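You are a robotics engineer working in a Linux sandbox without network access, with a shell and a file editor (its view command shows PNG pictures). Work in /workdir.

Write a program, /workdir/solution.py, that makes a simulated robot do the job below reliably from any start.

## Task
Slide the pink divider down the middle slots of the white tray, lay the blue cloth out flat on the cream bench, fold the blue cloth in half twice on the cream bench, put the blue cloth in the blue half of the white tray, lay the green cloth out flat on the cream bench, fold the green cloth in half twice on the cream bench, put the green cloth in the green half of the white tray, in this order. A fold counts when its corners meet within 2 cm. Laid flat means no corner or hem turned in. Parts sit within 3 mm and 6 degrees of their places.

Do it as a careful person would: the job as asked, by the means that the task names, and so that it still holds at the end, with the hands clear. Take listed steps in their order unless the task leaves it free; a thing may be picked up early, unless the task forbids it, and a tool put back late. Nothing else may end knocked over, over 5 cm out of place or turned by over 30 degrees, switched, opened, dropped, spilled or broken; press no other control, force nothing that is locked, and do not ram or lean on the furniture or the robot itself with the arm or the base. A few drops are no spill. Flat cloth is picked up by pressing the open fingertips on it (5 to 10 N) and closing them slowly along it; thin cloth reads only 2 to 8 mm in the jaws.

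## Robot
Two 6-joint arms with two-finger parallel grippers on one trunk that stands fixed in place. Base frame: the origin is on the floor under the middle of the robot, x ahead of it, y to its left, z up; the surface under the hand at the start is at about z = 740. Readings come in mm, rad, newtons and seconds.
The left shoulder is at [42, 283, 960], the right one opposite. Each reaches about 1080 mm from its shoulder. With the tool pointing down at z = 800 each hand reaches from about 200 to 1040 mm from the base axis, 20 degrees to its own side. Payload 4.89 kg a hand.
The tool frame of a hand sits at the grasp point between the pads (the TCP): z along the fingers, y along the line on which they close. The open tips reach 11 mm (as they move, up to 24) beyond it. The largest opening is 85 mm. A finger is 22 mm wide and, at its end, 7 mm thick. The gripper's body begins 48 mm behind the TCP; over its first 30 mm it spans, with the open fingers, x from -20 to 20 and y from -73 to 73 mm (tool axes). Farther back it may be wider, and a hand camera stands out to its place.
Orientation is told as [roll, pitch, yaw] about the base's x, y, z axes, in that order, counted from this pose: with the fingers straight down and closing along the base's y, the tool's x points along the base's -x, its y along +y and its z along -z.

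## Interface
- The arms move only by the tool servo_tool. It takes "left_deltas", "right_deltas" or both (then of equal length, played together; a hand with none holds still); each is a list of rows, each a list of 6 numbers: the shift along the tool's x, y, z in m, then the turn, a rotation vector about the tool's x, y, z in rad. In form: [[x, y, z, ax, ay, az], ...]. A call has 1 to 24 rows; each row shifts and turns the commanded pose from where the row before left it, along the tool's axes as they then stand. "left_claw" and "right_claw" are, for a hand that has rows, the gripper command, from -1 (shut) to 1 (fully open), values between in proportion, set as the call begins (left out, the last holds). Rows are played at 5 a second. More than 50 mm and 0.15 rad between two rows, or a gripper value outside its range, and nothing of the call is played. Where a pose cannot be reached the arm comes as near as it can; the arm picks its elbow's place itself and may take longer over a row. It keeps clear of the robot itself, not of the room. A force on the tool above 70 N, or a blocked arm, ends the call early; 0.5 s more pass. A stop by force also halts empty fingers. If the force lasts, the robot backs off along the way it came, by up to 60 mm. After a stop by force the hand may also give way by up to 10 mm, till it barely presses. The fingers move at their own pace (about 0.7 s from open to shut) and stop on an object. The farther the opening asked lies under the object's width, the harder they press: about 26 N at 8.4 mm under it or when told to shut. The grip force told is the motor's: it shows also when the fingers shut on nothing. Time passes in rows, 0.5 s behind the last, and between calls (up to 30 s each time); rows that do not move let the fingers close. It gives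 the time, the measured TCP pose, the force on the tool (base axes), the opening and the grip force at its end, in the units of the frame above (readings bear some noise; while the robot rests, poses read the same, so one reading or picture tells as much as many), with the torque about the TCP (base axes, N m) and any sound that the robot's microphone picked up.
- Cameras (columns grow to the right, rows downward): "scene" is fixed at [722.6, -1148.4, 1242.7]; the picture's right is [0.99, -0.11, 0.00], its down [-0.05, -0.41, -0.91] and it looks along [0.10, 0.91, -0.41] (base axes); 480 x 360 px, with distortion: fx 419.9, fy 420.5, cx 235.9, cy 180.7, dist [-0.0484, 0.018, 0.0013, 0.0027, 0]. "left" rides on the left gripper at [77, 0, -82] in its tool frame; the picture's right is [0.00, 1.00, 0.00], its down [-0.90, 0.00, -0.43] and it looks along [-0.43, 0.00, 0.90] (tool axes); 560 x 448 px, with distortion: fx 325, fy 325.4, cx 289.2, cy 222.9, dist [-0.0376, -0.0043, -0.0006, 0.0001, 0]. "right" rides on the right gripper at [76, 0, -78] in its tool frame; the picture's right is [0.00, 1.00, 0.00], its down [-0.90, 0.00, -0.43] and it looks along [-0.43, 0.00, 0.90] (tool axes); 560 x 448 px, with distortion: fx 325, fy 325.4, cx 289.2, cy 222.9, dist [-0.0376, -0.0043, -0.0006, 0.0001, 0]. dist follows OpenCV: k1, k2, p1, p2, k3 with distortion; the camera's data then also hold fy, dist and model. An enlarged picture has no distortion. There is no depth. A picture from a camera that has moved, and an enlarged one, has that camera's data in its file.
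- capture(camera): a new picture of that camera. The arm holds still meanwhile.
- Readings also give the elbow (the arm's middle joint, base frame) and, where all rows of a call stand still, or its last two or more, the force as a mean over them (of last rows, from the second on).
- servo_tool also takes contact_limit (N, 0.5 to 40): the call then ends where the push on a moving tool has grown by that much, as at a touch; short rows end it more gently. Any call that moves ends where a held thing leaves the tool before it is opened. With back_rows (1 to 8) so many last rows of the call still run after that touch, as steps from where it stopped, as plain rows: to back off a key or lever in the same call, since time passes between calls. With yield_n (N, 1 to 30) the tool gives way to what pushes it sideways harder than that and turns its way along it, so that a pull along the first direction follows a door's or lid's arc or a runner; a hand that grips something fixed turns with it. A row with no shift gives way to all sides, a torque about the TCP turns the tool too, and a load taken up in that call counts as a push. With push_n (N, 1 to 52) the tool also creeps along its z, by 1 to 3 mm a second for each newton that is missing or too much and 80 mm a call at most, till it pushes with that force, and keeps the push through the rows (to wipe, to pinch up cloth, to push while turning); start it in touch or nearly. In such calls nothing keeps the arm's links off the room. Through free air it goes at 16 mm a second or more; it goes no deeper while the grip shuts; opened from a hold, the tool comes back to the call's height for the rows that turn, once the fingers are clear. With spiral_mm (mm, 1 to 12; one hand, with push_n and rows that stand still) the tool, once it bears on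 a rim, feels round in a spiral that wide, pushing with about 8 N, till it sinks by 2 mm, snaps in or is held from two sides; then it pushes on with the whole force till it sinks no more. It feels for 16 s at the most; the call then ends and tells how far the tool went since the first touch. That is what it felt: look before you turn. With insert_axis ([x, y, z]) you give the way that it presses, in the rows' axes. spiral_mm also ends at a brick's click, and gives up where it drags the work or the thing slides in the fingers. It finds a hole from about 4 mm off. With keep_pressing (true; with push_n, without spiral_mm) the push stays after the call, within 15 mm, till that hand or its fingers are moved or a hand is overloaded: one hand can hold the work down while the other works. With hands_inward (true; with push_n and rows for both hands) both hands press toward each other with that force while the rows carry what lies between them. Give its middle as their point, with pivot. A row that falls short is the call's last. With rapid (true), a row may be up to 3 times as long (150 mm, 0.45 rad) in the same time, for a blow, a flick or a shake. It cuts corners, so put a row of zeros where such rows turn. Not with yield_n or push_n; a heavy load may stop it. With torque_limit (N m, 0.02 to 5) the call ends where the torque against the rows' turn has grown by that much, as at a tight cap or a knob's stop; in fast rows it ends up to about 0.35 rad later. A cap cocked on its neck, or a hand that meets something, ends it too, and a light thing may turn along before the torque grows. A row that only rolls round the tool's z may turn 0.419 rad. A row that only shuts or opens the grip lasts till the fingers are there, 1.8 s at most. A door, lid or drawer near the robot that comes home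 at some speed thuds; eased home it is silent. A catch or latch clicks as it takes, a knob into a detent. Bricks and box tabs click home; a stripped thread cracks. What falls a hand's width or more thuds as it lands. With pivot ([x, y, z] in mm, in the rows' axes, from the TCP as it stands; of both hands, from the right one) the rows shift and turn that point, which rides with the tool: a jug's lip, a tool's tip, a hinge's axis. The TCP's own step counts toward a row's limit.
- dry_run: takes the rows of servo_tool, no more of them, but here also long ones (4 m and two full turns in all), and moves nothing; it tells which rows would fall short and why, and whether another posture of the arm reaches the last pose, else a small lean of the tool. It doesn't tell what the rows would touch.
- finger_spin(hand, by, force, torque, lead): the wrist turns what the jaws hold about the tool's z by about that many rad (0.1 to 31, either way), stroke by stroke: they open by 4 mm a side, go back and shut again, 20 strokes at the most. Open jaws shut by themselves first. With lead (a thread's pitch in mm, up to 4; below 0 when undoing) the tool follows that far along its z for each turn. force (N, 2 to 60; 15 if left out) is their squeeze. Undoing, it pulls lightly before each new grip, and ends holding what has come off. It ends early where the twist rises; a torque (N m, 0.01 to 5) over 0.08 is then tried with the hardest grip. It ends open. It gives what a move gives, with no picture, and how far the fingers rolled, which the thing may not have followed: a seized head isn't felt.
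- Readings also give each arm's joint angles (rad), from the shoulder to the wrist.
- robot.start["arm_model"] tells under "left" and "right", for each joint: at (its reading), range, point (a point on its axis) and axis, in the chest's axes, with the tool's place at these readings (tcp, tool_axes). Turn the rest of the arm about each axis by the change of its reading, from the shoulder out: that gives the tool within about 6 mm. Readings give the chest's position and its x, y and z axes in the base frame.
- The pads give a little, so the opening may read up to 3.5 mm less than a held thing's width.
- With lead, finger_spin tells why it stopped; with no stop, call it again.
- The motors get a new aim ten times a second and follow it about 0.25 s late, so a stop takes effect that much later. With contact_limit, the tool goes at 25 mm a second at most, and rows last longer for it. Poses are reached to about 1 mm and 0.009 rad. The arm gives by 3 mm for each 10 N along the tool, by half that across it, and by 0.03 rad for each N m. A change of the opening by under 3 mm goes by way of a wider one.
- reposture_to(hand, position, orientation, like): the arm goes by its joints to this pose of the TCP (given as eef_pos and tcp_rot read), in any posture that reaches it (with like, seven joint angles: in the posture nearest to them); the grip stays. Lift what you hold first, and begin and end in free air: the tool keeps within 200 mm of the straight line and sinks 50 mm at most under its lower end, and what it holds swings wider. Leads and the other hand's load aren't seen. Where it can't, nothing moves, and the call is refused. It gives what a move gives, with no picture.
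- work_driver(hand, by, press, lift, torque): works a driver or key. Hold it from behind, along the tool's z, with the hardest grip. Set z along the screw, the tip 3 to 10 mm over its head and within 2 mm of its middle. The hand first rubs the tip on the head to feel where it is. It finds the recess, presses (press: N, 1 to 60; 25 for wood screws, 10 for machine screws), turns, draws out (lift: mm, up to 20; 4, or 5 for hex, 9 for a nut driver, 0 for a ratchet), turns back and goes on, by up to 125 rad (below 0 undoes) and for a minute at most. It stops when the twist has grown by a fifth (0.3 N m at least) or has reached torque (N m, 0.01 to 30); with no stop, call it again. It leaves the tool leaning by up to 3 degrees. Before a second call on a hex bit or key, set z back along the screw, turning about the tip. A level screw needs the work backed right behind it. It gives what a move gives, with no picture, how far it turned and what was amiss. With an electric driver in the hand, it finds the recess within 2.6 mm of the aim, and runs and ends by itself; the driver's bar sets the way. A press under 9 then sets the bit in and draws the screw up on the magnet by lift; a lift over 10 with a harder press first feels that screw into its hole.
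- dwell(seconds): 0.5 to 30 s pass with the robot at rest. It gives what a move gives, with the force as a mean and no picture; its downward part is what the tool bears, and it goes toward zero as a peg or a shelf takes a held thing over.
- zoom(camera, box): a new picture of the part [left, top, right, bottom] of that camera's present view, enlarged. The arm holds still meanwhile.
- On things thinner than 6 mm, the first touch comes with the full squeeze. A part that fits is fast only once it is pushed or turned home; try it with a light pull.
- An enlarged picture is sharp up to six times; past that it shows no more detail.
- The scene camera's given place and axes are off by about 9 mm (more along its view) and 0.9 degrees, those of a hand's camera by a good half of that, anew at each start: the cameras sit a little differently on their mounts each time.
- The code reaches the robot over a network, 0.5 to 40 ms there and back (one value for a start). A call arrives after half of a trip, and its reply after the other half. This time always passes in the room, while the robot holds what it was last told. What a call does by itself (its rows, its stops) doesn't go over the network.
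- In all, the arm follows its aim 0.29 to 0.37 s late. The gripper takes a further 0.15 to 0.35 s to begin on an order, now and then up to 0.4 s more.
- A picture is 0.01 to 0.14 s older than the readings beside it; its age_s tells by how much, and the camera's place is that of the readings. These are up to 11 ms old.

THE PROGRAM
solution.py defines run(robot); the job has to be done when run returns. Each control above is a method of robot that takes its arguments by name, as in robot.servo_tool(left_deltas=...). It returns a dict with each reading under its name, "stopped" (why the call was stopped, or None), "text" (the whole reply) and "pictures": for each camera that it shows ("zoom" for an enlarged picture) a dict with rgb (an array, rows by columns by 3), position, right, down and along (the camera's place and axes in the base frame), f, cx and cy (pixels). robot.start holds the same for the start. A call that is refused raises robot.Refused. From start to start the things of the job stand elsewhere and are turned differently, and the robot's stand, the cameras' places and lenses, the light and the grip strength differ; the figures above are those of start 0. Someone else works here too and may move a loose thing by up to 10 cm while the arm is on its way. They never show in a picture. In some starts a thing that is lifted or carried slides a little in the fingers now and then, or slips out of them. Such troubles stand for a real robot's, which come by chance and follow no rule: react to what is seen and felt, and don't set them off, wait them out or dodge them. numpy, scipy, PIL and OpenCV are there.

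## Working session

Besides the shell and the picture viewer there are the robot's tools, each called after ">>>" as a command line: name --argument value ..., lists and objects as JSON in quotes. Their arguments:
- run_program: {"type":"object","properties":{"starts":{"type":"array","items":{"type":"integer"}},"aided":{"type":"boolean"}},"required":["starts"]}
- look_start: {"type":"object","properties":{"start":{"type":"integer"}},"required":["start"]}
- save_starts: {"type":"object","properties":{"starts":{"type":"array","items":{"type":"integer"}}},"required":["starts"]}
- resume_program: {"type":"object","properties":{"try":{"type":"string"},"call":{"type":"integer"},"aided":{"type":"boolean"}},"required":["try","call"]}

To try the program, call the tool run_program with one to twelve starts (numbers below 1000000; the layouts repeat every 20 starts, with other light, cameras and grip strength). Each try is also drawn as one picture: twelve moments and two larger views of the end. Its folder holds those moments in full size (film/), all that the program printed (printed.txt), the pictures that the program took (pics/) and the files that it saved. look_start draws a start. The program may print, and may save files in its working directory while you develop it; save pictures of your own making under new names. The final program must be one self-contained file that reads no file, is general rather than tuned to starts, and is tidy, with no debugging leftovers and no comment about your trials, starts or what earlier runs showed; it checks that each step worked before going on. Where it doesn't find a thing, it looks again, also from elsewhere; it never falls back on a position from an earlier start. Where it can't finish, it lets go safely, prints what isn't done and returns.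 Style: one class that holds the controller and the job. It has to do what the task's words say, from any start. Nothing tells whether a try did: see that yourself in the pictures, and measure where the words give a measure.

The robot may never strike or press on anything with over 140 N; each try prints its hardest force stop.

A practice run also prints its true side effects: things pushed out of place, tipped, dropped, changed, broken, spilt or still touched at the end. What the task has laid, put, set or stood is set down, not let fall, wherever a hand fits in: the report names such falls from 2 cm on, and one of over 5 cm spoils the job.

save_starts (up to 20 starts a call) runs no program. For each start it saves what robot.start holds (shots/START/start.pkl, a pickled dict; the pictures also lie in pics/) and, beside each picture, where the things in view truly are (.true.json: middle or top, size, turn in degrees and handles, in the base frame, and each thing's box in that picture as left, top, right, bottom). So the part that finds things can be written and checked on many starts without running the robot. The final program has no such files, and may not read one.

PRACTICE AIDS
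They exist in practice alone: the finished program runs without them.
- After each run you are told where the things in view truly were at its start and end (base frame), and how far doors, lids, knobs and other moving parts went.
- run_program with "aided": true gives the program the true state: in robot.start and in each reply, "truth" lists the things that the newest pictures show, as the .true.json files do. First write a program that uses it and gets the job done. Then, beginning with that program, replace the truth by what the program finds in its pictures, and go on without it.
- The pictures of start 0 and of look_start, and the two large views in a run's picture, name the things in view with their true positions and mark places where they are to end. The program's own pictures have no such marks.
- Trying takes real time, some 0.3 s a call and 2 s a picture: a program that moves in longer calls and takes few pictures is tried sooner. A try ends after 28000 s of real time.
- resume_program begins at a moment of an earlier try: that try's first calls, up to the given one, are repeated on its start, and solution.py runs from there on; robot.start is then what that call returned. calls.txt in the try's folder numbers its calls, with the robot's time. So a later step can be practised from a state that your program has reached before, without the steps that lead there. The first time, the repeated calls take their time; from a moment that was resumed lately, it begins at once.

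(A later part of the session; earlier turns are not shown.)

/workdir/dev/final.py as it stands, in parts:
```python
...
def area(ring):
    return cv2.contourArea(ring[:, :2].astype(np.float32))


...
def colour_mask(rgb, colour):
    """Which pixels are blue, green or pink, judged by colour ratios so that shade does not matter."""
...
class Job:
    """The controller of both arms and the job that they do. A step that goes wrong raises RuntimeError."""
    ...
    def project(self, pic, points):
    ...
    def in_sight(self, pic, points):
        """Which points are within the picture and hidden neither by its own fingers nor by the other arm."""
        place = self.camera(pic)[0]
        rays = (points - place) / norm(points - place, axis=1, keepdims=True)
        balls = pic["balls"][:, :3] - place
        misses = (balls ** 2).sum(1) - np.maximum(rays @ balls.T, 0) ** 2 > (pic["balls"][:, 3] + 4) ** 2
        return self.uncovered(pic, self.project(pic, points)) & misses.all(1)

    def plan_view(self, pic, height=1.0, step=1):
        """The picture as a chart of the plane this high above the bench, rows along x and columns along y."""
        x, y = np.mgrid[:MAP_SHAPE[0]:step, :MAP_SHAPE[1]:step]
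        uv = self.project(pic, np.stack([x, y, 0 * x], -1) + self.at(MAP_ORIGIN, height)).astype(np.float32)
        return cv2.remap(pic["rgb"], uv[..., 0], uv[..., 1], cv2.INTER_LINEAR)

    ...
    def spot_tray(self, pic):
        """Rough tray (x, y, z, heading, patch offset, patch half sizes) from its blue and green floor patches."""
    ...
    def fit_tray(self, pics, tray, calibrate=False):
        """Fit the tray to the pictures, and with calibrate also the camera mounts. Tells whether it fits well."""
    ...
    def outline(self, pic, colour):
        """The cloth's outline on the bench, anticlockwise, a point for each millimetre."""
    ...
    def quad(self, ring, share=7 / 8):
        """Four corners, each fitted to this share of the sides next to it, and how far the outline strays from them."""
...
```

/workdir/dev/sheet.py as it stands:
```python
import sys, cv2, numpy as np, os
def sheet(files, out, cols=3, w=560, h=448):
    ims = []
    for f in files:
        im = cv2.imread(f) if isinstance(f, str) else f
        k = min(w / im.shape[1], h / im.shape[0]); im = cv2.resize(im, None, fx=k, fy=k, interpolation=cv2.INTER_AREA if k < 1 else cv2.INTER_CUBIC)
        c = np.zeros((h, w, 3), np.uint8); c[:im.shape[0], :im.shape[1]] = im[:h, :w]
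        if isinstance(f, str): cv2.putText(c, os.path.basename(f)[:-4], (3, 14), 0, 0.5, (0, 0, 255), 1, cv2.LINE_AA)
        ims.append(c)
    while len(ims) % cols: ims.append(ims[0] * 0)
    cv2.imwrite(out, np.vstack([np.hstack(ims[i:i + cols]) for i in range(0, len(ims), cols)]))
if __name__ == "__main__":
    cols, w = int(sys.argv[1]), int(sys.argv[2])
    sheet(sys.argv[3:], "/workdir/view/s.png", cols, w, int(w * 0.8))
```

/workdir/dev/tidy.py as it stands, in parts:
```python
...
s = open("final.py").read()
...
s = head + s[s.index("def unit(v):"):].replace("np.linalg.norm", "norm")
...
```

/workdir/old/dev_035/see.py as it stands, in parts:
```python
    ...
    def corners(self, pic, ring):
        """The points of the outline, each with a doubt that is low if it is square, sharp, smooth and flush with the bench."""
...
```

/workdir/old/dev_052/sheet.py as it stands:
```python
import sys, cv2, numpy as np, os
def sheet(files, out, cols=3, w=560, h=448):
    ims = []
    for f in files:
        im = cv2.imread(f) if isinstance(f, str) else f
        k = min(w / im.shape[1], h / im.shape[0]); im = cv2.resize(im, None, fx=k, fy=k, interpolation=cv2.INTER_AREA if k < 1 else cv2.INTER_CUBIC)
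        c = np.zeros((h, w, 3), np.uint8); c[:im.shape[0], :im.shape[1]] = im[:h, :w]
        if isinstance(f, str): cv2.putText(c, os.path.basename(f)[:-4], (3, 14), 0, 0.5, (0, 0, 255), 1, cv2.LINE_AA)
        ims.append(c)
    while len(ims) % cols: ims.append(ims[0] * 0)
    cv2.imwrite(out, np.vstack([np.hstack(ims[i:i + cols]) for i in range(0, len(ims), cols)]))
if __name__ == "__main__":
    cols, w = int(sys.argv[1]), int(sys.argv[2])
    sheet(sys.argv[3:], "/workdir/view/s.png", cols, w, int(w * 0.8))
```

View /workdir/runs/069_start320/film.png

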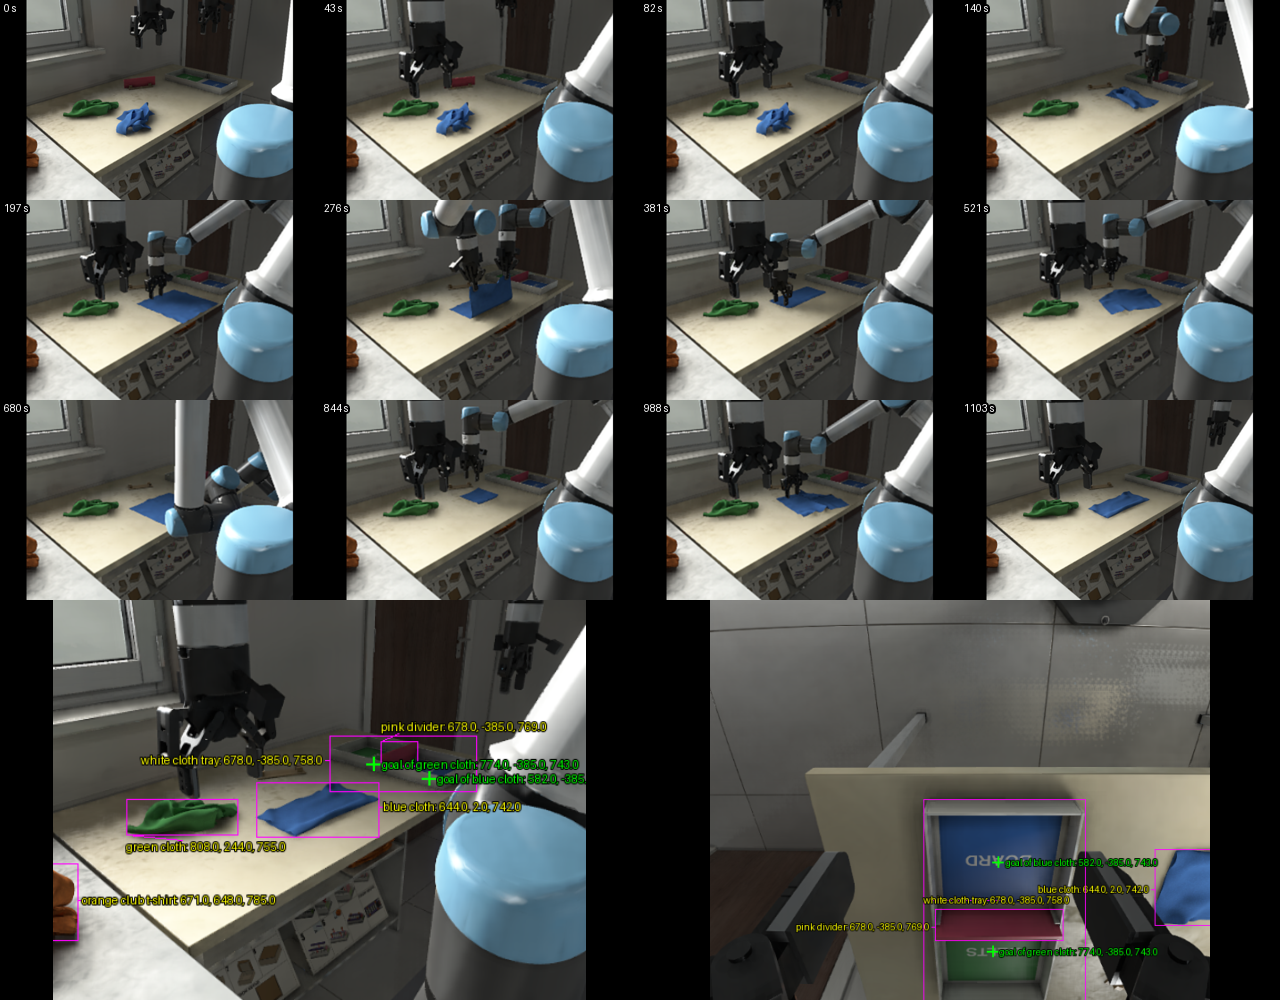

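```bash
cd /workdir && ls runs/069_start320 && ls runs/069_start320/pics | head -150 | tr '\n' ' ' && ls dev && cat dev/mk2.sh && head -5 runs/069_start320/calls.txt
```

```text
calls.txt
film
film.png
pics
printed.txt
solution.py
000_left.json 000_left.png 000_right.json 000_right.png 000_scene.json 000_scene.png 002_right.json 002_right.png 005_left.json 005_left.png 007_left.json 007_left.png 010_left.json 010_left.png 012_right.json 012_right.png 015_right.json 015_right.png 017_right.json 017_right.png 020_right.json 020_right.png 022_right.json 022_right.png 024_left.json 024_left.png 027_left.json 027_left.png 030_right.json 030_right.png 032_right.json 032_right.png 034_right.json 034_right.png 037_right.json 037_right.png 045_left.json 045_left.png 047_right.json 047_right.png 058_right.json 058_right.png 061_right.json 061_right.png 063_right.json 063_right.png 065_right.json 065_right.png 072_left.json 072_left.png 075_right.json 075_right.png 101_right.json 101_right.png 104_left.json 104_left.png 128_right.json 128_right.png 130_right.json 130_right.png 133_right.json 133_right.png 156_right.json 156_right.png 158_right.json 158_right.png 166_left.json 166_left.png 169_right.json 169_right.png 171_right.json 171_right.png 173_right.json 173_right.png 175_right.json 175_right.png 183_right.json 183_right.png 185_right.json 185_right.png 193_right.json 193_right.png 195_left.json 195_left.png 197_right.json 197_right.png 214_right.json 214_right.png 216_right.json 216_right.png 224_left.json 224_left.png 226_right.json 226_right.png 229_right.json 229_right.png 231_left.json 231_left.png 233_right.json 233_right.png 256_right.json 256_right.png 258_right.json 258_right.png 280_right.json 280_right.png 282_right.json 282_right.png 305_right.json 305_right.png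 307_right.json 307_right.png 329_right.json 329_right.png 331_right.json 331_right.png 345_left.json 345_left.png 359_left.json 359_left.png 362_right.json 362_right.png 384_right.json 384_right.png 386_right.json 386_right.png 388_right.json 388_right.png 410_right.json 410_right.png 412_right.json 412_right.png 434_right.json 434_right.png 436_right.json 436_right.png 443_left.json 443_left.png 445_right.json 445_right.png 447_right.json 447_right.png 450_right.json 450_right.png 452_right.json 452_right.png 474_right.json 474_right.png 476_right.json 476_right.png __pycache__
base.py
brief.py
build.py
cal.py
calls.py
cloth.py
col.py
core.py
depth.py
div.py
droop.py
dtrack.py
e1.py
e10.py
e11.py
e12.py
e2.py
e3.py
e4.py
e5.py
e6.py
e7.py
e8.py
e9.py
ed.py
ex.py
exp.py
f1.py
f2.py
f3.py
f4.py
f5.py
f6.py
f7.py
fake.py
final.py
flat.py
flats.py
fold.py
fstat.py
g1.py
g2.py
g3.py
g4.py
g5.py
harness.py
last.sh
layers.py
mk.sh
mk2.sh
pics.py
pins.py
pins2.py
plans.py
presses.py
rec.py
replay.py
see.py
seq.py
sheet.py
t1.py
t10.py
t11.py
t12.py
t13.py
t14.py
t15.py
t16.py
t17.py
t2.py
t3.py
t4.py
t5.py
t6.py
t7.py
t8.py
t9.py
tidy.py
tops.py
track.py
trays.py
wrapper.py
#!/bin/bash
cd /workdir; cat dev/final.py dev/harness.py dev/wrapper.py $1 > solution.py; python3 -m py_compile solution.py; date
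1 2.5 s servo_tool
2 2.5 s capture
3 7.1 s servo_tool
4 7.1 s capture
5 10.2 s servo_tool
```

```bash
cd /workdir && cat dev/pics.py | head -60; echo ------; cat dev/replay.py | head -60; echo -----; cat dev/wrapper.py | head -120; echo ----; cat dev/plans.py | head -50
```

```text
import json, cv2, numpy as np, glob
def load(f):
    d = json.load(open(f[:-4] + ".json"))
    d = {k: (np.array(v, float) if isinstance(v, list) else v) for k, v in d.items()}
    d["rgb"] = cv2.imread(f)[:, :, ::-1].copy()
    return d
------
import sys, glob, json, pickle, cv2, numpy as np
sys.path.insert(0, '/workdir/dev'); sys.path.insert(0, '/workdir')
from rec import rec
import solution as S
class R0:
    Refused = Exception
    def __init__(s, st): s.start = st
def load(d, rgb=True):
    """job and list of pics (with n, truth, state) of a run"""
    R = rec(d); j = S.Job(R0(R[0][3])); out = []; truth = {}
    caps = [r for r in R if r[1] == "capture" and r[2]["camera"] != "scene"]
    files = sorted((f for f in glob.glob(d + "/pics/*.png") if f.endswith(("left.png", "right.png"))), key=lambda f: int(f.split("/")[-1].split("_")[0]))
    pos = [json.load(open(f[:-4] + ".json"))["position"] for f in files]; k = 0
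    for n, name, kw, r, pics in R:
        for t in r.get("truth") or []: truth[t["name"]] = t
        if "left_eef_pos" in r: j.state = r
        if name == "capture" and kw["camera"] != "scene":
            h = kw["camera"]; o = S.OTHER[h]
            m = [i for i in range(k, len(files)) if np.abs(np.array(pos[i]) - pics[h]["position"]).max() < 0.06]
            if not m: continue
            k = m[0] + 1; f = files[m[0]]
            out.append(dict(pics[h], rgb=cv2.imread(f)[:, :, ::-1].copy() if rgb else None, hand=h, opening=j.opening(h), balls=j.arm(o, j.pose(o))[2], n=n, truth=dict(truth), state=j.state, file=f))
    try: j.mount, j.tray, j.bench = pickle.load(open(d + "/cal.pkl", "rb"))
    except Exception: pass
    return j, out
-----


def _wrap():
    def flatten(s, colour):
        s.col = colour; s.log("*" + colour); r = Job.flatten(s, colour); t = s.robot.truth.get(colour + " cloth"); s.log("*open", t and t["lies_open"]); return r
    def flat_corners(s, ring):
        s.show(s.col, "look"); c, misfit = s.quad(ring)
        s.log("quad", np.linalg.norm(c - np.roll(c, 1, 0), axis=1), np.linalg.norm(c[:2] - c[2:], axis=1), round(misfit, 1), round(np.sqrt(area(ring))))
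        return Job.flat_corners(s, ring)
    def drape(s, *a):
        s.log("drape"); return Job.drape(s, *a)
    def shake_out(s, *a):
        s.log("*shake"); return Job.shake_out(s, *a)
    def survey(s):
        Job.survey(s); s.keep()
    def sides(s, colour, outward, size, slack):
        try: return Job.sides(s, colour, outward, size, slack)
        finally:
            c, misfit = s.quad(s.things[colour], 0.42); near, far = facing(c, outward); s.show(colour, "look")
            s.log("quad", np.linalg.norm([near[0] - near[1], far[0] - far[1], *(near - far)], axis=1), np.linalg.norm(c[:2] - c[2:], axis=1), round(misfit, 1), 0)
            if slack < 15: s.meet(colour, 1 if size[0] > 200 else 2)
    def clamp(s, colour, grips):
        Job.clamp(s, colour, grips); s.note("pinched", grips)
    def let_go(s, hands, width=40, back=0):
        if back == 32: s.show(s.col)
        Job.let_go(s, hands, width, back)
    def inspect(s, colour):
        r = Job.inspect(s, colour); s.show(colour, "look"); s.meet(colour, 2); s.log("*seen", 1.0 * r[1], 0, r[1]); return r
    def put_down(s):
        import sys
        if sys.exc_info()[1]: s.trouble(sys.exc_info()[1])
        Job.put_down(s)
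    def take_divider(s, *a):
        s.log("*take"); return Job.take_divider(s, *a)
    for k, v in list(locals().items()): setattr(Dev, k, v)
_wrap()
def main(s):
    s.run()
----
import sys, glob, re; sys.path.insert(0, '/workdir/dev')
from replay import *
from sheet import sheet
def crop(j, p, col, size=400, own=True):
    v = j.plan_view(p)[:, :, ::-1].copy(); t = p["truth"].get(col + " cloth")
    m = S.colour_mask(v[:, :, ::-1], col)
    if t:
        c = np.array(t["own_corners"])[:, :2]; mid = (np.array(t["corners"])[:, :2].min(0) + np.array(t["corners"])[:, :2].max(0)) / 2
        for i, q in enumerate(c): 
            u = tuple(np.round(q - S.MAP_ORIGIN)[::-1].astype(int).tolist()); cv2.circle(v, u, 2, (0, 0, 255), -1); cv2.putText(v, str(i), u, 0, 0.7 * size / 400, (0, 0, 255), 2 if size > 300 else 1)
    else:
        try: r = j.outline(p, col); mid = (r.min(0) + r.max(0))[:2] / 2
        except RuntimeError: mid = j.tray[:2] + (96 if col == "green" else -96) * S.way(j.tray[3])[:2]
    return cv2.getRectSubPix(v, (size, size), tuple((mid - S.MAP_ORIGIN)[::-1].tolist()))
if __name__ == "__main__":
    ims = []
    for d in sorted(glob.glob(f"/workdir/runs/{sys.argv[1]}"), key=lambda d: int(d.split("start")[1])):
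        j, pics = load(d); P = {p["n"]: p for p in pics}; col = "blue"
        for l in open(d + "/log.txt"):
            if "*green" in l: col = "green"
            m = re.match(r"\[(\d+) .*TRUE (%s)" % sys.argv[2], l)
            if m and int(m.group(1)) in P:
                im = crop(j, P[int(m.group(1))], col, int(sys.argv[5]) if len(sys.argv) > 5 else 400); im = cv2.resize(im, (400, 400), interpolation=cv2.INTER_CUBIC); cv2.putText(im, f"s{d.split('start')[1]} #{m.group(1)} {m.group(2)}", (3, 24), 0, 0.9, (0, 255, 255), 2); ims.append(im)
    w = int(sys.argv[4]); sheet(ims, "/workdir/view/s.png", int(sys.argv[3]), w, w)
```

```bash
cd /workdir && cat runs/069_start320/pics/166_left.json; ls runs/069_start320/pics/*.png | sed 's/.*\///; s/.png//' | tr '\n' ' '; cat dev/harness.py | head -80
```

```text
{"position": [567.0, 0.7, 1210.9], "right": [0.0003, 1.0, -0.0032], "down": [0.9645, 0.0006, 0.2642], "along": [0.2642, -0.0031, -0.9645], "f": 325.0, "cx": 289.2, "cy": 222.9, "fy": 325.4, "dist": [-0.0376, -0.0043, -0.0006, 0.0001, 0], "model": "radial", "age_s": 0.108}000_left 000_right 000_scene 002_right 005_left 007_left 010_left 012_right 015_right 017_right 020_right 022_right 024_left 027_left 030_right 032_right 034_right 037_right 045_left 047_right 058_right 061_right 063_right 065_right 072_left 075_right 101_right 104_left 128_right 130_right 133_right 156_right 158_right 166_left 169_right 171_right 173_right 175_right 183_right 185_right 193_right 195_left 197_right 214_right 216_right 224_left 226_right 229_right 231_left 233_right 256_right 258_right 280_right 282_right 305_right 307_right 329_right 331_right 345_left 359_left 362_right 384_right 386_right 388_right 410_right 412_right 434_right 436_right 443_left 445_right 447_right 450_right 452_right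 474_right 476_right 483_right 485_left 487_right 503_right 505_right 512_right 514_left 516_left 532_left 534_right 563_left 565_right 567_right 570_left 572_left 574_right 596_right 599_right 620_right 622_right 644_right 646_right 659_left 662_right 675_left 677_right 698_right 700_right 721_right 723_right 745_right 747_right 754_right 756_left 771_right 773_left 
import time, os, re, pickle
np.set_printoptions(precision=1, suppress=True, linewidth=220)
class Spy:
    def __init__(s, robot):
        s.r = robot; s.start = robot.start; s.Refused = robot.Refused; s.n = 0; s.t0 = time.time(); s.truth = {}; s.eat(robot.start)
        s.f = open("log.txt", "w"); s.rec = open("rec.pkl", "wb")
    def eat(s, r):
        for t in r.get("truth") or []: s.truth[t["name"]] = t
        if "time_s" in r: s.t = r["time_s"]
    def __getattr__(s, name):
        def call(**kw):
            r = getattr(s.r, name)(**kw); s.n += 1; s.eat(r)
            pickle.dump((s.n, name, kw, {k: v for k, v in r.items() if k != "pictures"}, {c: dict(p, rgb=None) for c, p in r.get("pictures", {}).items()}), s.rec); s.rec.flush()
            return r
        return call
class Dev(Job):
    def __init__(s, robot):
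        super().__init__(Spy(robot))
        m = re.search(r"start(\d+)", os.getcwd()); s.no = int(m.group(1)) if m else 0
        s.sc = robot.start.get("pictures", {}).get("scene")
    def log(s, *a):
        print(f"[{s.robot.n} {s.robot.t:.0f}s w{time.time()-s.robot.t0:.0f}]", *a, file=s.robot.f, flush=True)
    def note(s, tag="", hands=HANDS):
        r = s.state
        s.log(tag, *[f"{h[0]}:{s.tip(h)} F{np.array(r.get(h+'_mean force', r[h+'_ft_force']))} w{r[h+'_gripper_width']} g{r[h+'_grip_force']}" for h in hands], (r["stopped"] or "")[:90])
    def own(s, colour):
        t = s.robot.truth.get(colour + " cloth")
        return None if t is None else np.array(t["own_corners"])
    def show(s, colour, tag=""):
        t = s.robot.truth.get(colour + " cloth")
        if t:
            c = s.own(colour); s.log("  TRUE", tag, c.astype(int).tolist(), t["lies_open"], t["top_z"], np.linalg.norm(c - np.roll(c, -1, 0), axis=1))
    def true_corner(s, colour, p):
        c = s.own(colour)
        if c is None: return ""
        d = np.linalg.norm(c[:, :2] - p[:2], axis=1); return f"c{d.argmin()}:{d.min():.0f}"
    def meet(s, colour, n):
        c = s.own(colour)
        if c is None: return
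        D = np.linalg.norm(c[:, None] - c, axis=2)
        if n: s.log(f"*m{n}", np.round(min([D[0, 1], D[2, 3]], [D[0, 3], D[1, 2]], key=sum) if n == 1 else D.max()).astype(int))
    def caught(s, colour):
        c = s.own(colour)
        if c is None: return
        s.log("*in", *[np.round((min(c, key=lambda p: np.linalg.norm(p - s.tip(h))) - s.tip(h)) * [1, SIDE[h], 1]).astype(int) for h in HANDS])
    zooms = False
    def keep(s):
        pickle.dump((s.mount, s.tray, s.bench), open("cal.pkl", "wb")); cv2.imwrite("top.png", s.top * 255); s.log("edge", s.edge, s.inward)
    def trouble(s, e):
        import traceback
        s.log("TROUBLE", str(e), " < ".join(f"{f.name}:{f.lineno}" for f in traceback.extract_tb(e.__traceback__)[::-1]))
    def variant(s, colour):
        s.col = colour; s.log("*" + colour)
    def pre(s):
        c = s.own(s.col)
        if c is not None: s.log("*z%d" % (c[:, 2].max() - 740)); s.show(s.col, "pre")
    def diag(s, tag, colour=None):
        c = s.own(colour or s.col)
        if c is not None: s.log("*" + tag, np.round(np.linalg.norm(c[:2] - c[2:], axis=1)).astype(int))
    col = "blue"
    def resume(s, d):
        s.mount, s.tray, s.bench = pickle.load(open(f"/workdir/runs/{d}/cal.pkl", "rb")); s.top = (cv2.imread(f"/workdir/runs/{d}/top.png", 0) > 0).astype(np.uint8)
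        s.edge, s.inward = s.at([454, 0]), way(0); s.top[:204] = 0
        s.k = int(re.search(r"/(\d+)_start", os.getcwd()).group(1))
    def quick(s):
        f = f"/workdir/cals/{s.no}.pkl"
        s.calibrate(); pickle.dump((s.mount, s.tray, s.bench), open("cal.pkl", "wb"))
        t = s.robot.truth["pink divider"]; s.things["stand"] = rectangle(np.array(t["centre"]), t["yaw"], np.array([89, 25]))
        s.survey(); cv2.imwrite("top.png", s.top * 255)
    def scene(s, p, size=400):
        if s.sc is None: s.sc = s.robot.capture(camera="scene")["pictures"]["scene"]
        c = s.sc
        d = np.array(p) - c["position"]; z = d @ c["along"]
        u, v = c["cx"] + c["f"] * (d @ c["right"]) / z, c["cy"] + c["f"] * (d @ c["down"]) / z
        r = c["f"] * size / 2 / z
        try: s.robot.zoom(camera="scene", box=[int(x) for x in (max(0, u - r * 1.25), max(0, v - r), min(480, u + r * 1.25), min(360, v + r))])
        except s.robot.Refused as e: s.log("zoom refused", e)
def run(robot):
    import traceback
```

```bash
cd /workdir && cat > dev/offline.py <<'E'
import sys, glob, json, cv2, numpy as np
sys.path.insert(0, '/workdir/dev')
import final as S
from pics import load as loadpic
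from sheet import sheet
np.set_printoptions(precision=1, suppress=True, linewidth=200)
class R0:
    Refused = Exception; start = {}
def load(d):
    j = S.Job(R0())
    files = sorted((f for f in glob.glob(d + "/pics/*.png") if f.endswith(("left.png", "right.png")) and "/000_" not in f), key=lambda f: int(f.split("/")[-1].split("_")[0]))
    pics = [dict(loadpic(f), hand=f.split("_")[-1][:-4], opening=85, balls=np.array([[0, 0, 3000, 1.0]]), n=int(f.split("/")[-1].split("_")[0])) for f in files]
    ok = j.fit_tray(pics[:7], j.spot_tray(pics[0]), calibrate=True); assert ok
    j.bench = j.tray[2] - S.TRAY_FLOOR
    return j, pics
def crop(j, p, ring, corners, size=340):
    v = j.plan_view(p)[:, :, ::-1].copy()
    if corners is not None: cv2.polylines(v, [np.round(corners[:, :2] - S.MAP_ORIGIN)[:, ::-1].astype(np.int32)], True, (0, 0, 255), 1)
    mid = (ring.min(0) + ring.max(0))[:2] / 2
    return cv2.getRectSubPix(v, (size, size), tuple((mid - S.MAP_ORIGIN)[::-1].tolist()))
if __name__ == "__main__":
    j, pics = load(glob.glob("/workdir/runs/" + sys.argv[1])[0]); col = sys.argv[2]; ims = []
    print(j.tray, j.bench)
    for p in pics:
        if p["n"] < int(sys.argv[3]) or p["n"] > int(sys.argv[4]) or p["position"][2] < 1150: continue
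        try: ring = j.outline(p, col)
        except RuntimeError: continue
        c, m = j.quad(ring, 0.42)
        print(p["n"], p["hand"], np.linalg.norm(c - np.roll(c, 1, 0), axis=1), round(m, 1), round(S.area(ring) / 272 ** 2, 2))
        im = crop(j, p, ring, c if m < 30 else None); cv2.putText(im, str(p["n"]), (3, 24), 0, 0.9, (0, 255, 255), 2); ims.append(im)
    sheet(ims, "/workdir/view/s.png", 8, 220, 220)
E
python3 dev/offline.py 069_start320 blue 70 9999
```

```text
[ 677.6 -386.2  743.7   -0.1   96.7   80.6   79.5] 740.2466337300607
72 left [192.2  22.1 178.2  59.8] 50.1 0.08
101 right [163.3 236.6 142.2 230.7] 40.5 0.43
128 right [258.6 228.5 251.3 259.5] 25.6 0.91
130 right [258.1 235.8 251.5 259.8] 21.6 0.91
156 right [267.7 267.2 263.  270.4] 8.0 0.98
166 left [299.8 259.7 253.5 264.8] 114.3 0.69
173 right [271.8 260.2 263.9 264.3] 7.3 0.97
183 right [273.  261.9 262.4 257.2] 7.1 0.96
193 right [270.6 260.6 264.1 259. ] 7.1 0.96
197 right [270.5 260.9 264.7 259.1] 7.1 0.96
214 right [277.3 131.5 268.6 131.6] 5.4 0.49
224 left [ 96.5 270.3 136.8 271.4] 37.2 0.42
231 left [ 75.1 269.6 129.8 271.4] 57.8 0.4
256 right [135.1 278.  132.9 277.1] 3.3 0.5
280 right [270.8 133.9 278.5 133.7] 4.6 0.5
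305 right [134.9 274.5 134.9 276.4] 2.2 0.5
329 right [267.9 134.6 278.1 135.1] 4.9 0.5
331 right [268.4 135.6 278.5 135.5] 4.9 0.5
345 left [512.4 206.1 255.6 195. ] 214.9 0.5
359 left [271.1  69.9 598.8 312.7] 375.8 0.29
384 right [204.1 264.8 161.9 251.8] 76.7 0.77
386 right [251.8 204.  265.  162.5] 76.6 0.77
410 right [265.3 282.9 194.7 268.7] 41.6 0.92
434 right [265.6 272.8 265.6 268.4] 6.7 0.99
443 left [306.  263.3 320.7 258.9] 130.1 0.68
450 right [270.5 263.5 262.8 261.8] 7.0 0.95
474 right [270.8 266.4 264.8 269.3] 7.7 0.99
483 right [273.3 262.2 265.5 258.7] 5.1 0.96
487 right [273.  261.3 265.5 257.7] 5.6 0.96
503 right [276.8 132.2 270.2 132.4] 4.9 0.49
512 right [134.3 269.9 131.6 271.4] 6.1 0.49
516 left [129.8 270.  133.9 270.6] 27.8 0.48
532 left [150.  135.4 136.9 139. ] 36.4 0.23
534 right [143.4 134.9 136.2 140. ] 4.0 0.25
563 left [121.  136.6 143.4 142.7] 31.9 0.23
570 left [138.4 135.8 135.5 141.4] 4.7 0.25
574 right [139.7 136.3 136.8 143.1] 4.2 0.26
596 right [142.6 138.9 135.7 135.2] 4.1 0.26
620 right [139.9 135.  134.9 141.7] 4.1 0.25
644 right [135.3 136.9 142.7 139.1] 4.4 0.26
646 right [135.6 136.  143.  139.1] 4.0 0.26
659 left [ 93.5 121.8 123.8 135.7] 17.3 0.22
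662 right [ 92.4 120.1 125.1 134.7] 15.9 0.22
675 left [103.3 282.2 246.9 211.2] 32.0 0.53
698 right [246.9 130.2 285.7 230.1] 60.1 0.75
721 right [231.2 271.2 226.8 266.5] 7.4 0.85
745 right [263.2 263.3 264.5 268.4] 11.6 0.97
754 right [269.5 262.  263.5 267.2] 9.5 0.97
771 right [274.4 131.5 266.7 131.4] 6.6 0.48
773 left [1542.4  131.5  419.3 1135.7] 1270.6 0.41
```

View /workdir/view/s.png

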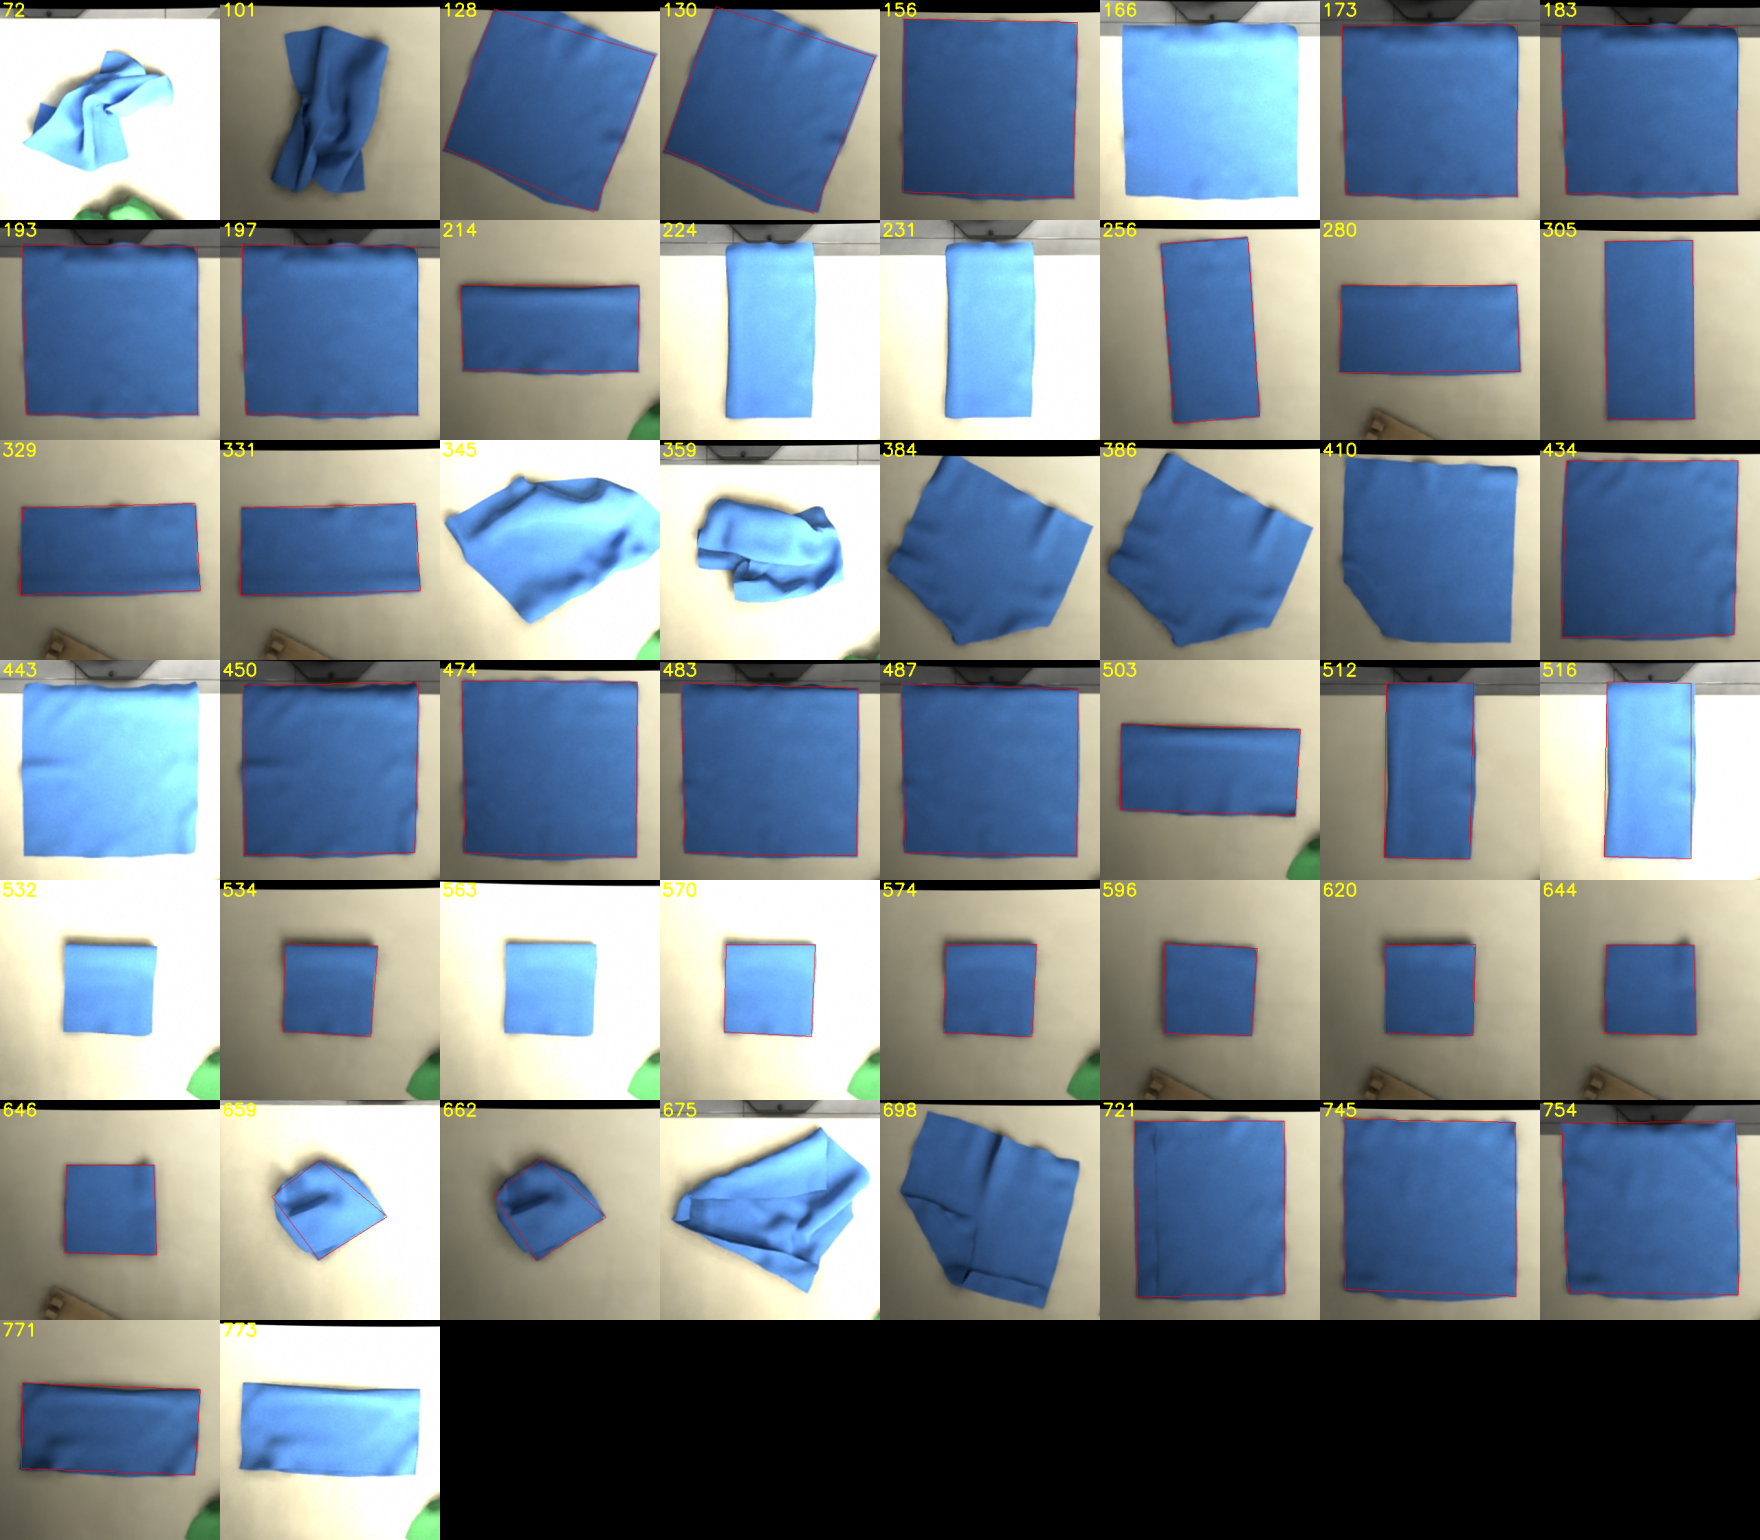

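>>> save_starts --starts '[1000,1001,1002,1003,1004,1005,1006,1007,1008,1009,1010,1011,1012,1013,1014,1015,1016,1017,1018,1019]'

```text
shots/1000: start.pkl, pics/000_scene.true.json, pics/000_right.true.json, pics/000_left.true.json
shots/1001: start.pkl, pics/000_scene.true.json, pics/000_right.true.json, pics/000_left.true.json
shots/1002: start.pkl, pics/000_scene.true.json, pics/000_right.true.json, pics/000_left.true.json
shots/1003: start.pkl, pics/000_scene.true.json, pics/000_right.true.json, pics/000_left.true.json
shots/1004: start.pkl, pics/000_scene.true.json, pics/000_right.true.json, pics/000_left.true.json
shots/1005: start.pkl, pics/000_scene.true.json, pics/000_right.true.json, pics/000_left.true.json
shots/1006: start.pkl, pics/000_scene.true.json, pics/000_right.true.json, pics/000_left.true.json
shots/1007: start.pkl, pics/000_scene.true.json, pics/000_right.true.json, pics/000_left.true.json
shots/1008: start.pkl, pics/000_scene.true.json, pics/000_right.true.json, pics/000_left.true.json
shots/1009: start.pkl, pics/000_scene.true.json, pics/000_right.true.json, pics/000_left.true.json
shots/1010: start.pkl, pics/000_scene.true.json, pics/000_right.true.json, pics/000_left.true.json
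shots/1011: start.pkl, pics/000_scene.true.json, pics/000_right.true.json, pics/000_left.true.json
shots/1012: start.pkl, pics/000_scene.true.json, pics/000_right.true.json, pics/000_left.true.json
shots/1013: start.pkl, pics/000_scene.true.json, pics/000_right.true.json, pics/000_left.true.json
shots/1014: start.pkl, pics/000_scene.true.json, pics/000_right.true.json, pics/000_left.true.json
shots/1015: start.pkl, pics/000_scene.true.json, pics/000_right.true.json, pics/000_left.true.json
shots/1016: start.pkl, pics/000_scene.true.json, pics/000_right.true.json, pics/000_left.true.json
shots/1017: start.pkl, pics/000_scene.true.json, pics/000_right.true.json, pics/000_left.true.json
shots/1018: start.pkl, pics/000_scene.true.json, pics/000_right.true.json, pics/000_left.true.json
shots/1019: start.pkl, pics/000_scene.true.json, pics/000_right.true.json, pics/000_left.true.json
```

```bash
cd /workdir; ls shots | tr '\n' ' '; cat > dev/expo.py <<'E'
import sys, glob, cv2, numpy as np
sys.path.insert(0, '/workdir/dev')
from pics import load
import final as S
class R0: start = {}
j = S.Job(R0())
rows = {}
for f in sorted(glob.glob("/workdir/shots/*/pics/000_[lr]*.png") + glob.glob("/workdir/runs/*/pics/000_[lr]*.png")):
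    no = int(f.split("/")[-3].split("start")[-1]); h = f.split("_")[-1][:-4]
    if (no, h) in rows: continue
    p = dict(load(f), hand=h, opening=85, balls=np.array([[0, 0, 3000, 1.0]]))
    if p["position"][2] < 1000: continue
    x, y = np.mgrid[480:800:10, -250:60:10]; P = np.c_[x.ravel(), y.ravel(), np.full(x.size, 740.)]
    P = P[j.in_sight(p, P)]
    if len(P) < 10: continue
    u, v = j.project(p, P).astype(int).T
    rows[no, h] = np.median(p["rgb"][v, u], 0), (p["rgb"].min(2) > 250).mean()
R = sorted(rows.items(), key=lambda r: r[1][0].sum() + 100 * r[1][1])
print(len(R))
for r in R[:8] + R[len(R) // 2:len(R) // 2 + 1] + R[-22:]: print(r[0], r[1][0], round(r[1][1], 2))
R = sorted((r for r in rows.items() if r[1][0].max() < 245), key=lambda r: r[1][0][0] / r[1][0][2])
print("cast"); 
for r in R[:4] + R[-4:]: print(r[0], r[1][0])
E
python3 dev/expo.py
```

```text
0 1 10 1000 1001 1002 1003 1004 1005 1006 1007 1008 1009 1010 1011 1012 1013 1014 1015 1016 1017 1018 1019 11 12 13 14 15 16 17 18 19 2 3 4 5 6 7 8 9 268
(258, 'left') [114. 112.  96.] 0.0
(271, 'right') [124. 120. 105.] 0.0
(13, 'left') [128. 121. 107.] 0.0
(221, 'left') [134. 128. 104.] 0.0
(1015, 'right') [134. 126. 106.] 0.0
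(202, 'right') [138. 130. 106.] 0.0
(213, 'right') [135. 130. 110.] 0.0
(223, 'left') [133. 130. 112.] 0.0
(239, 'right') [176. 170. 153.] 0.0
(16, 'right') [222. 215. 193.] 0.0
(257, 'right') [230.  216.  189.5] 0.0
(254, 'left') [236. 218. 182.] 0.0
(246, 'left') [222. 218. 196.] 0.0
(212, 'right') [230. 220. 190.] 0.0
(234, 'left') [234.  218.  192.5] 0.0
(211, 'right') [244. 222. 180.] 0.0
(5, 'right') [238. 221. 188.] 0.0
(208, 'left') [243. 225. 179.] 0.0
(264, 'left') [245. 225. 178.] 0.0
(21, 'left') [241. 220. 189.] 0.0
(30, 'right') [250. 222. 180.] 0.0
(119, 'right') [242. 227. 187.] 0.0
(4, 'right') [233. 225. 199.] 0.0
(234, 'right') [225. 226. 210.] 0.0
(1003, 'right') [245. 226. 193.] 0.03
(1008, 'left') [253. 232. 189.] 0.02
(8, 'left') [227. 226. 211.] 0.16
(253, 'left') [230. 232. 216.] 0.14
(254, 'right') [255. 247. 199.] 0.0
(320, 'left') [255. 254. 240.] 0.37
(323, 'right') [255. 255. 255.] 0.31
cast
(248, 'right') [183. 187. 177.]
(237, 'right') [190. 195. 183.]
(9, 'right') [145. 151. 139.]
(253, 'right') [183. 185. 175.]
(242, 'left') [189. 166. 133.]
(1008, 'right') [218. 195. 153.]
(264, 'right') [184. 164. 129.]
(268, 'right') [212. 177. 141.]
```

```bash
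cd /workdir && cat > dev/expo2.py <<'E'
from offline import *
for d in ("069_start320", "069_start323"):
    j, pics = load("/workdir/runs/" + d)
    for h in S.HANDS:
        out = []
        for p in pics:
            if p["hand"] != h: continue
            m = cv2.erode(S.colour_mask(p["rgb"], "blue").astype(np.uint8), np.ones((5, 5))) > 0
            if m.sum() > 3000: out.append((p["n"], *np.median(p["rgb"][m], 0).astype(int).tolist()))
        print(d, h, out[::2])
ims = []
for d, h in (("069_start320", "left"), ("069_start323", "right")):
    fs = sorted(glob.glob(f"/workdir/runs/{d}/pics/*{h}.png"))
    ims += [cv2.imread(f) for f in fs[::max(1, len(fs) // 10)][:10]]
sheet(ims, "/workdir/view/s.png", 5, 320, 256)
E
cd dev && python3 expo2.py
```

```text
069_start320 left [(5, 58, 101, 162), (10, 58, 100, 161), (104, 100, 159, 246), (195, 117, 182, 254), (231, 121, 189, 253), (359, 71, 113, 175), (485, 120, 187, 254), (516, 117, 183, 254), (563, 110, 172, 252), (572, 132, 207, 255), (675, 89, 142, 220), (773, 105, 164, 250)]
069_start320 right [(2, 30, 57, 97), (15, 30, 53, 88), (20, 29, 56, 98), (30, 31, 58, 99), (58, 32, 56, 94), (63, 26, 48, 83), (75, 69, 113, 179), (128, 52, 86, 136), (133, 66, 107, 166), (158, 63, 104, 161), (171, 29, 53, 90), (175, 74, 120, 182), (185, 78, 127, 192), (197, 60, 98, 153), (216, 69, 113, 172), (229, 29, 53, 90), (256, 58, 96, 150), (280, 48, 80, 126), (305, 54, 89, 139), (329, 46, 76, 120), (362, 68, 112, 171), (386, 57, 93, 147), (410, 56, 92, 146), (434, 52, 86, 136), (445, 32, 57, 96), (450, 58, 94, 147), (474, 56, 93, 146), (483, 58, 95, 149), (503, 52, 86, 136), (512, 58, 96, 150), (565, 26, 48, 82), (574, 55, 90, 142), (599, 59, 96, 150), (622, 53, 88, 138), (646, 53, 87, 138), (677, 62, 102, 161), (700, 60, 98, 153), (723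, 64, 105, 162), (747, 59, 97, 151), (771, 48, 79, 126)]
069_start323 left [(5, 52, 93, 157), (10, 51, 91, 154), (27, 83, 139, 219), (72, 77, 129, 204), (221, 65, 108, 171), (269, 74, 123, 192), (281, 70, 117, 184), (336, 69, 113, 180), (363, 66, 108, 173), (396, 62, 103, 164), (442, 66, 109, 173)]
069_start323 right [(2, 84, 151, 254), (15, 83, 148, 253), (20, 89, 160, 254), (30, 80, 144, 246), (58, 80, 142, 243), (63, 80, 141, 242), (75, 98, 171, 254), (102, 88, 154, 251), (128, 98, 169, 254), (155, 90, 156, 252), (180, 90, 157, 253), (190, 96, 167, 255), (211, 96, 167, 255), (238, 100, 174, 254), (285, 98, 170, 255), (302, 83, 143, 235), (413, 78, 135, 223), (444, 84, 145, 238), (487, 78, 135, 223), (506, 91, 157, 253)]
```

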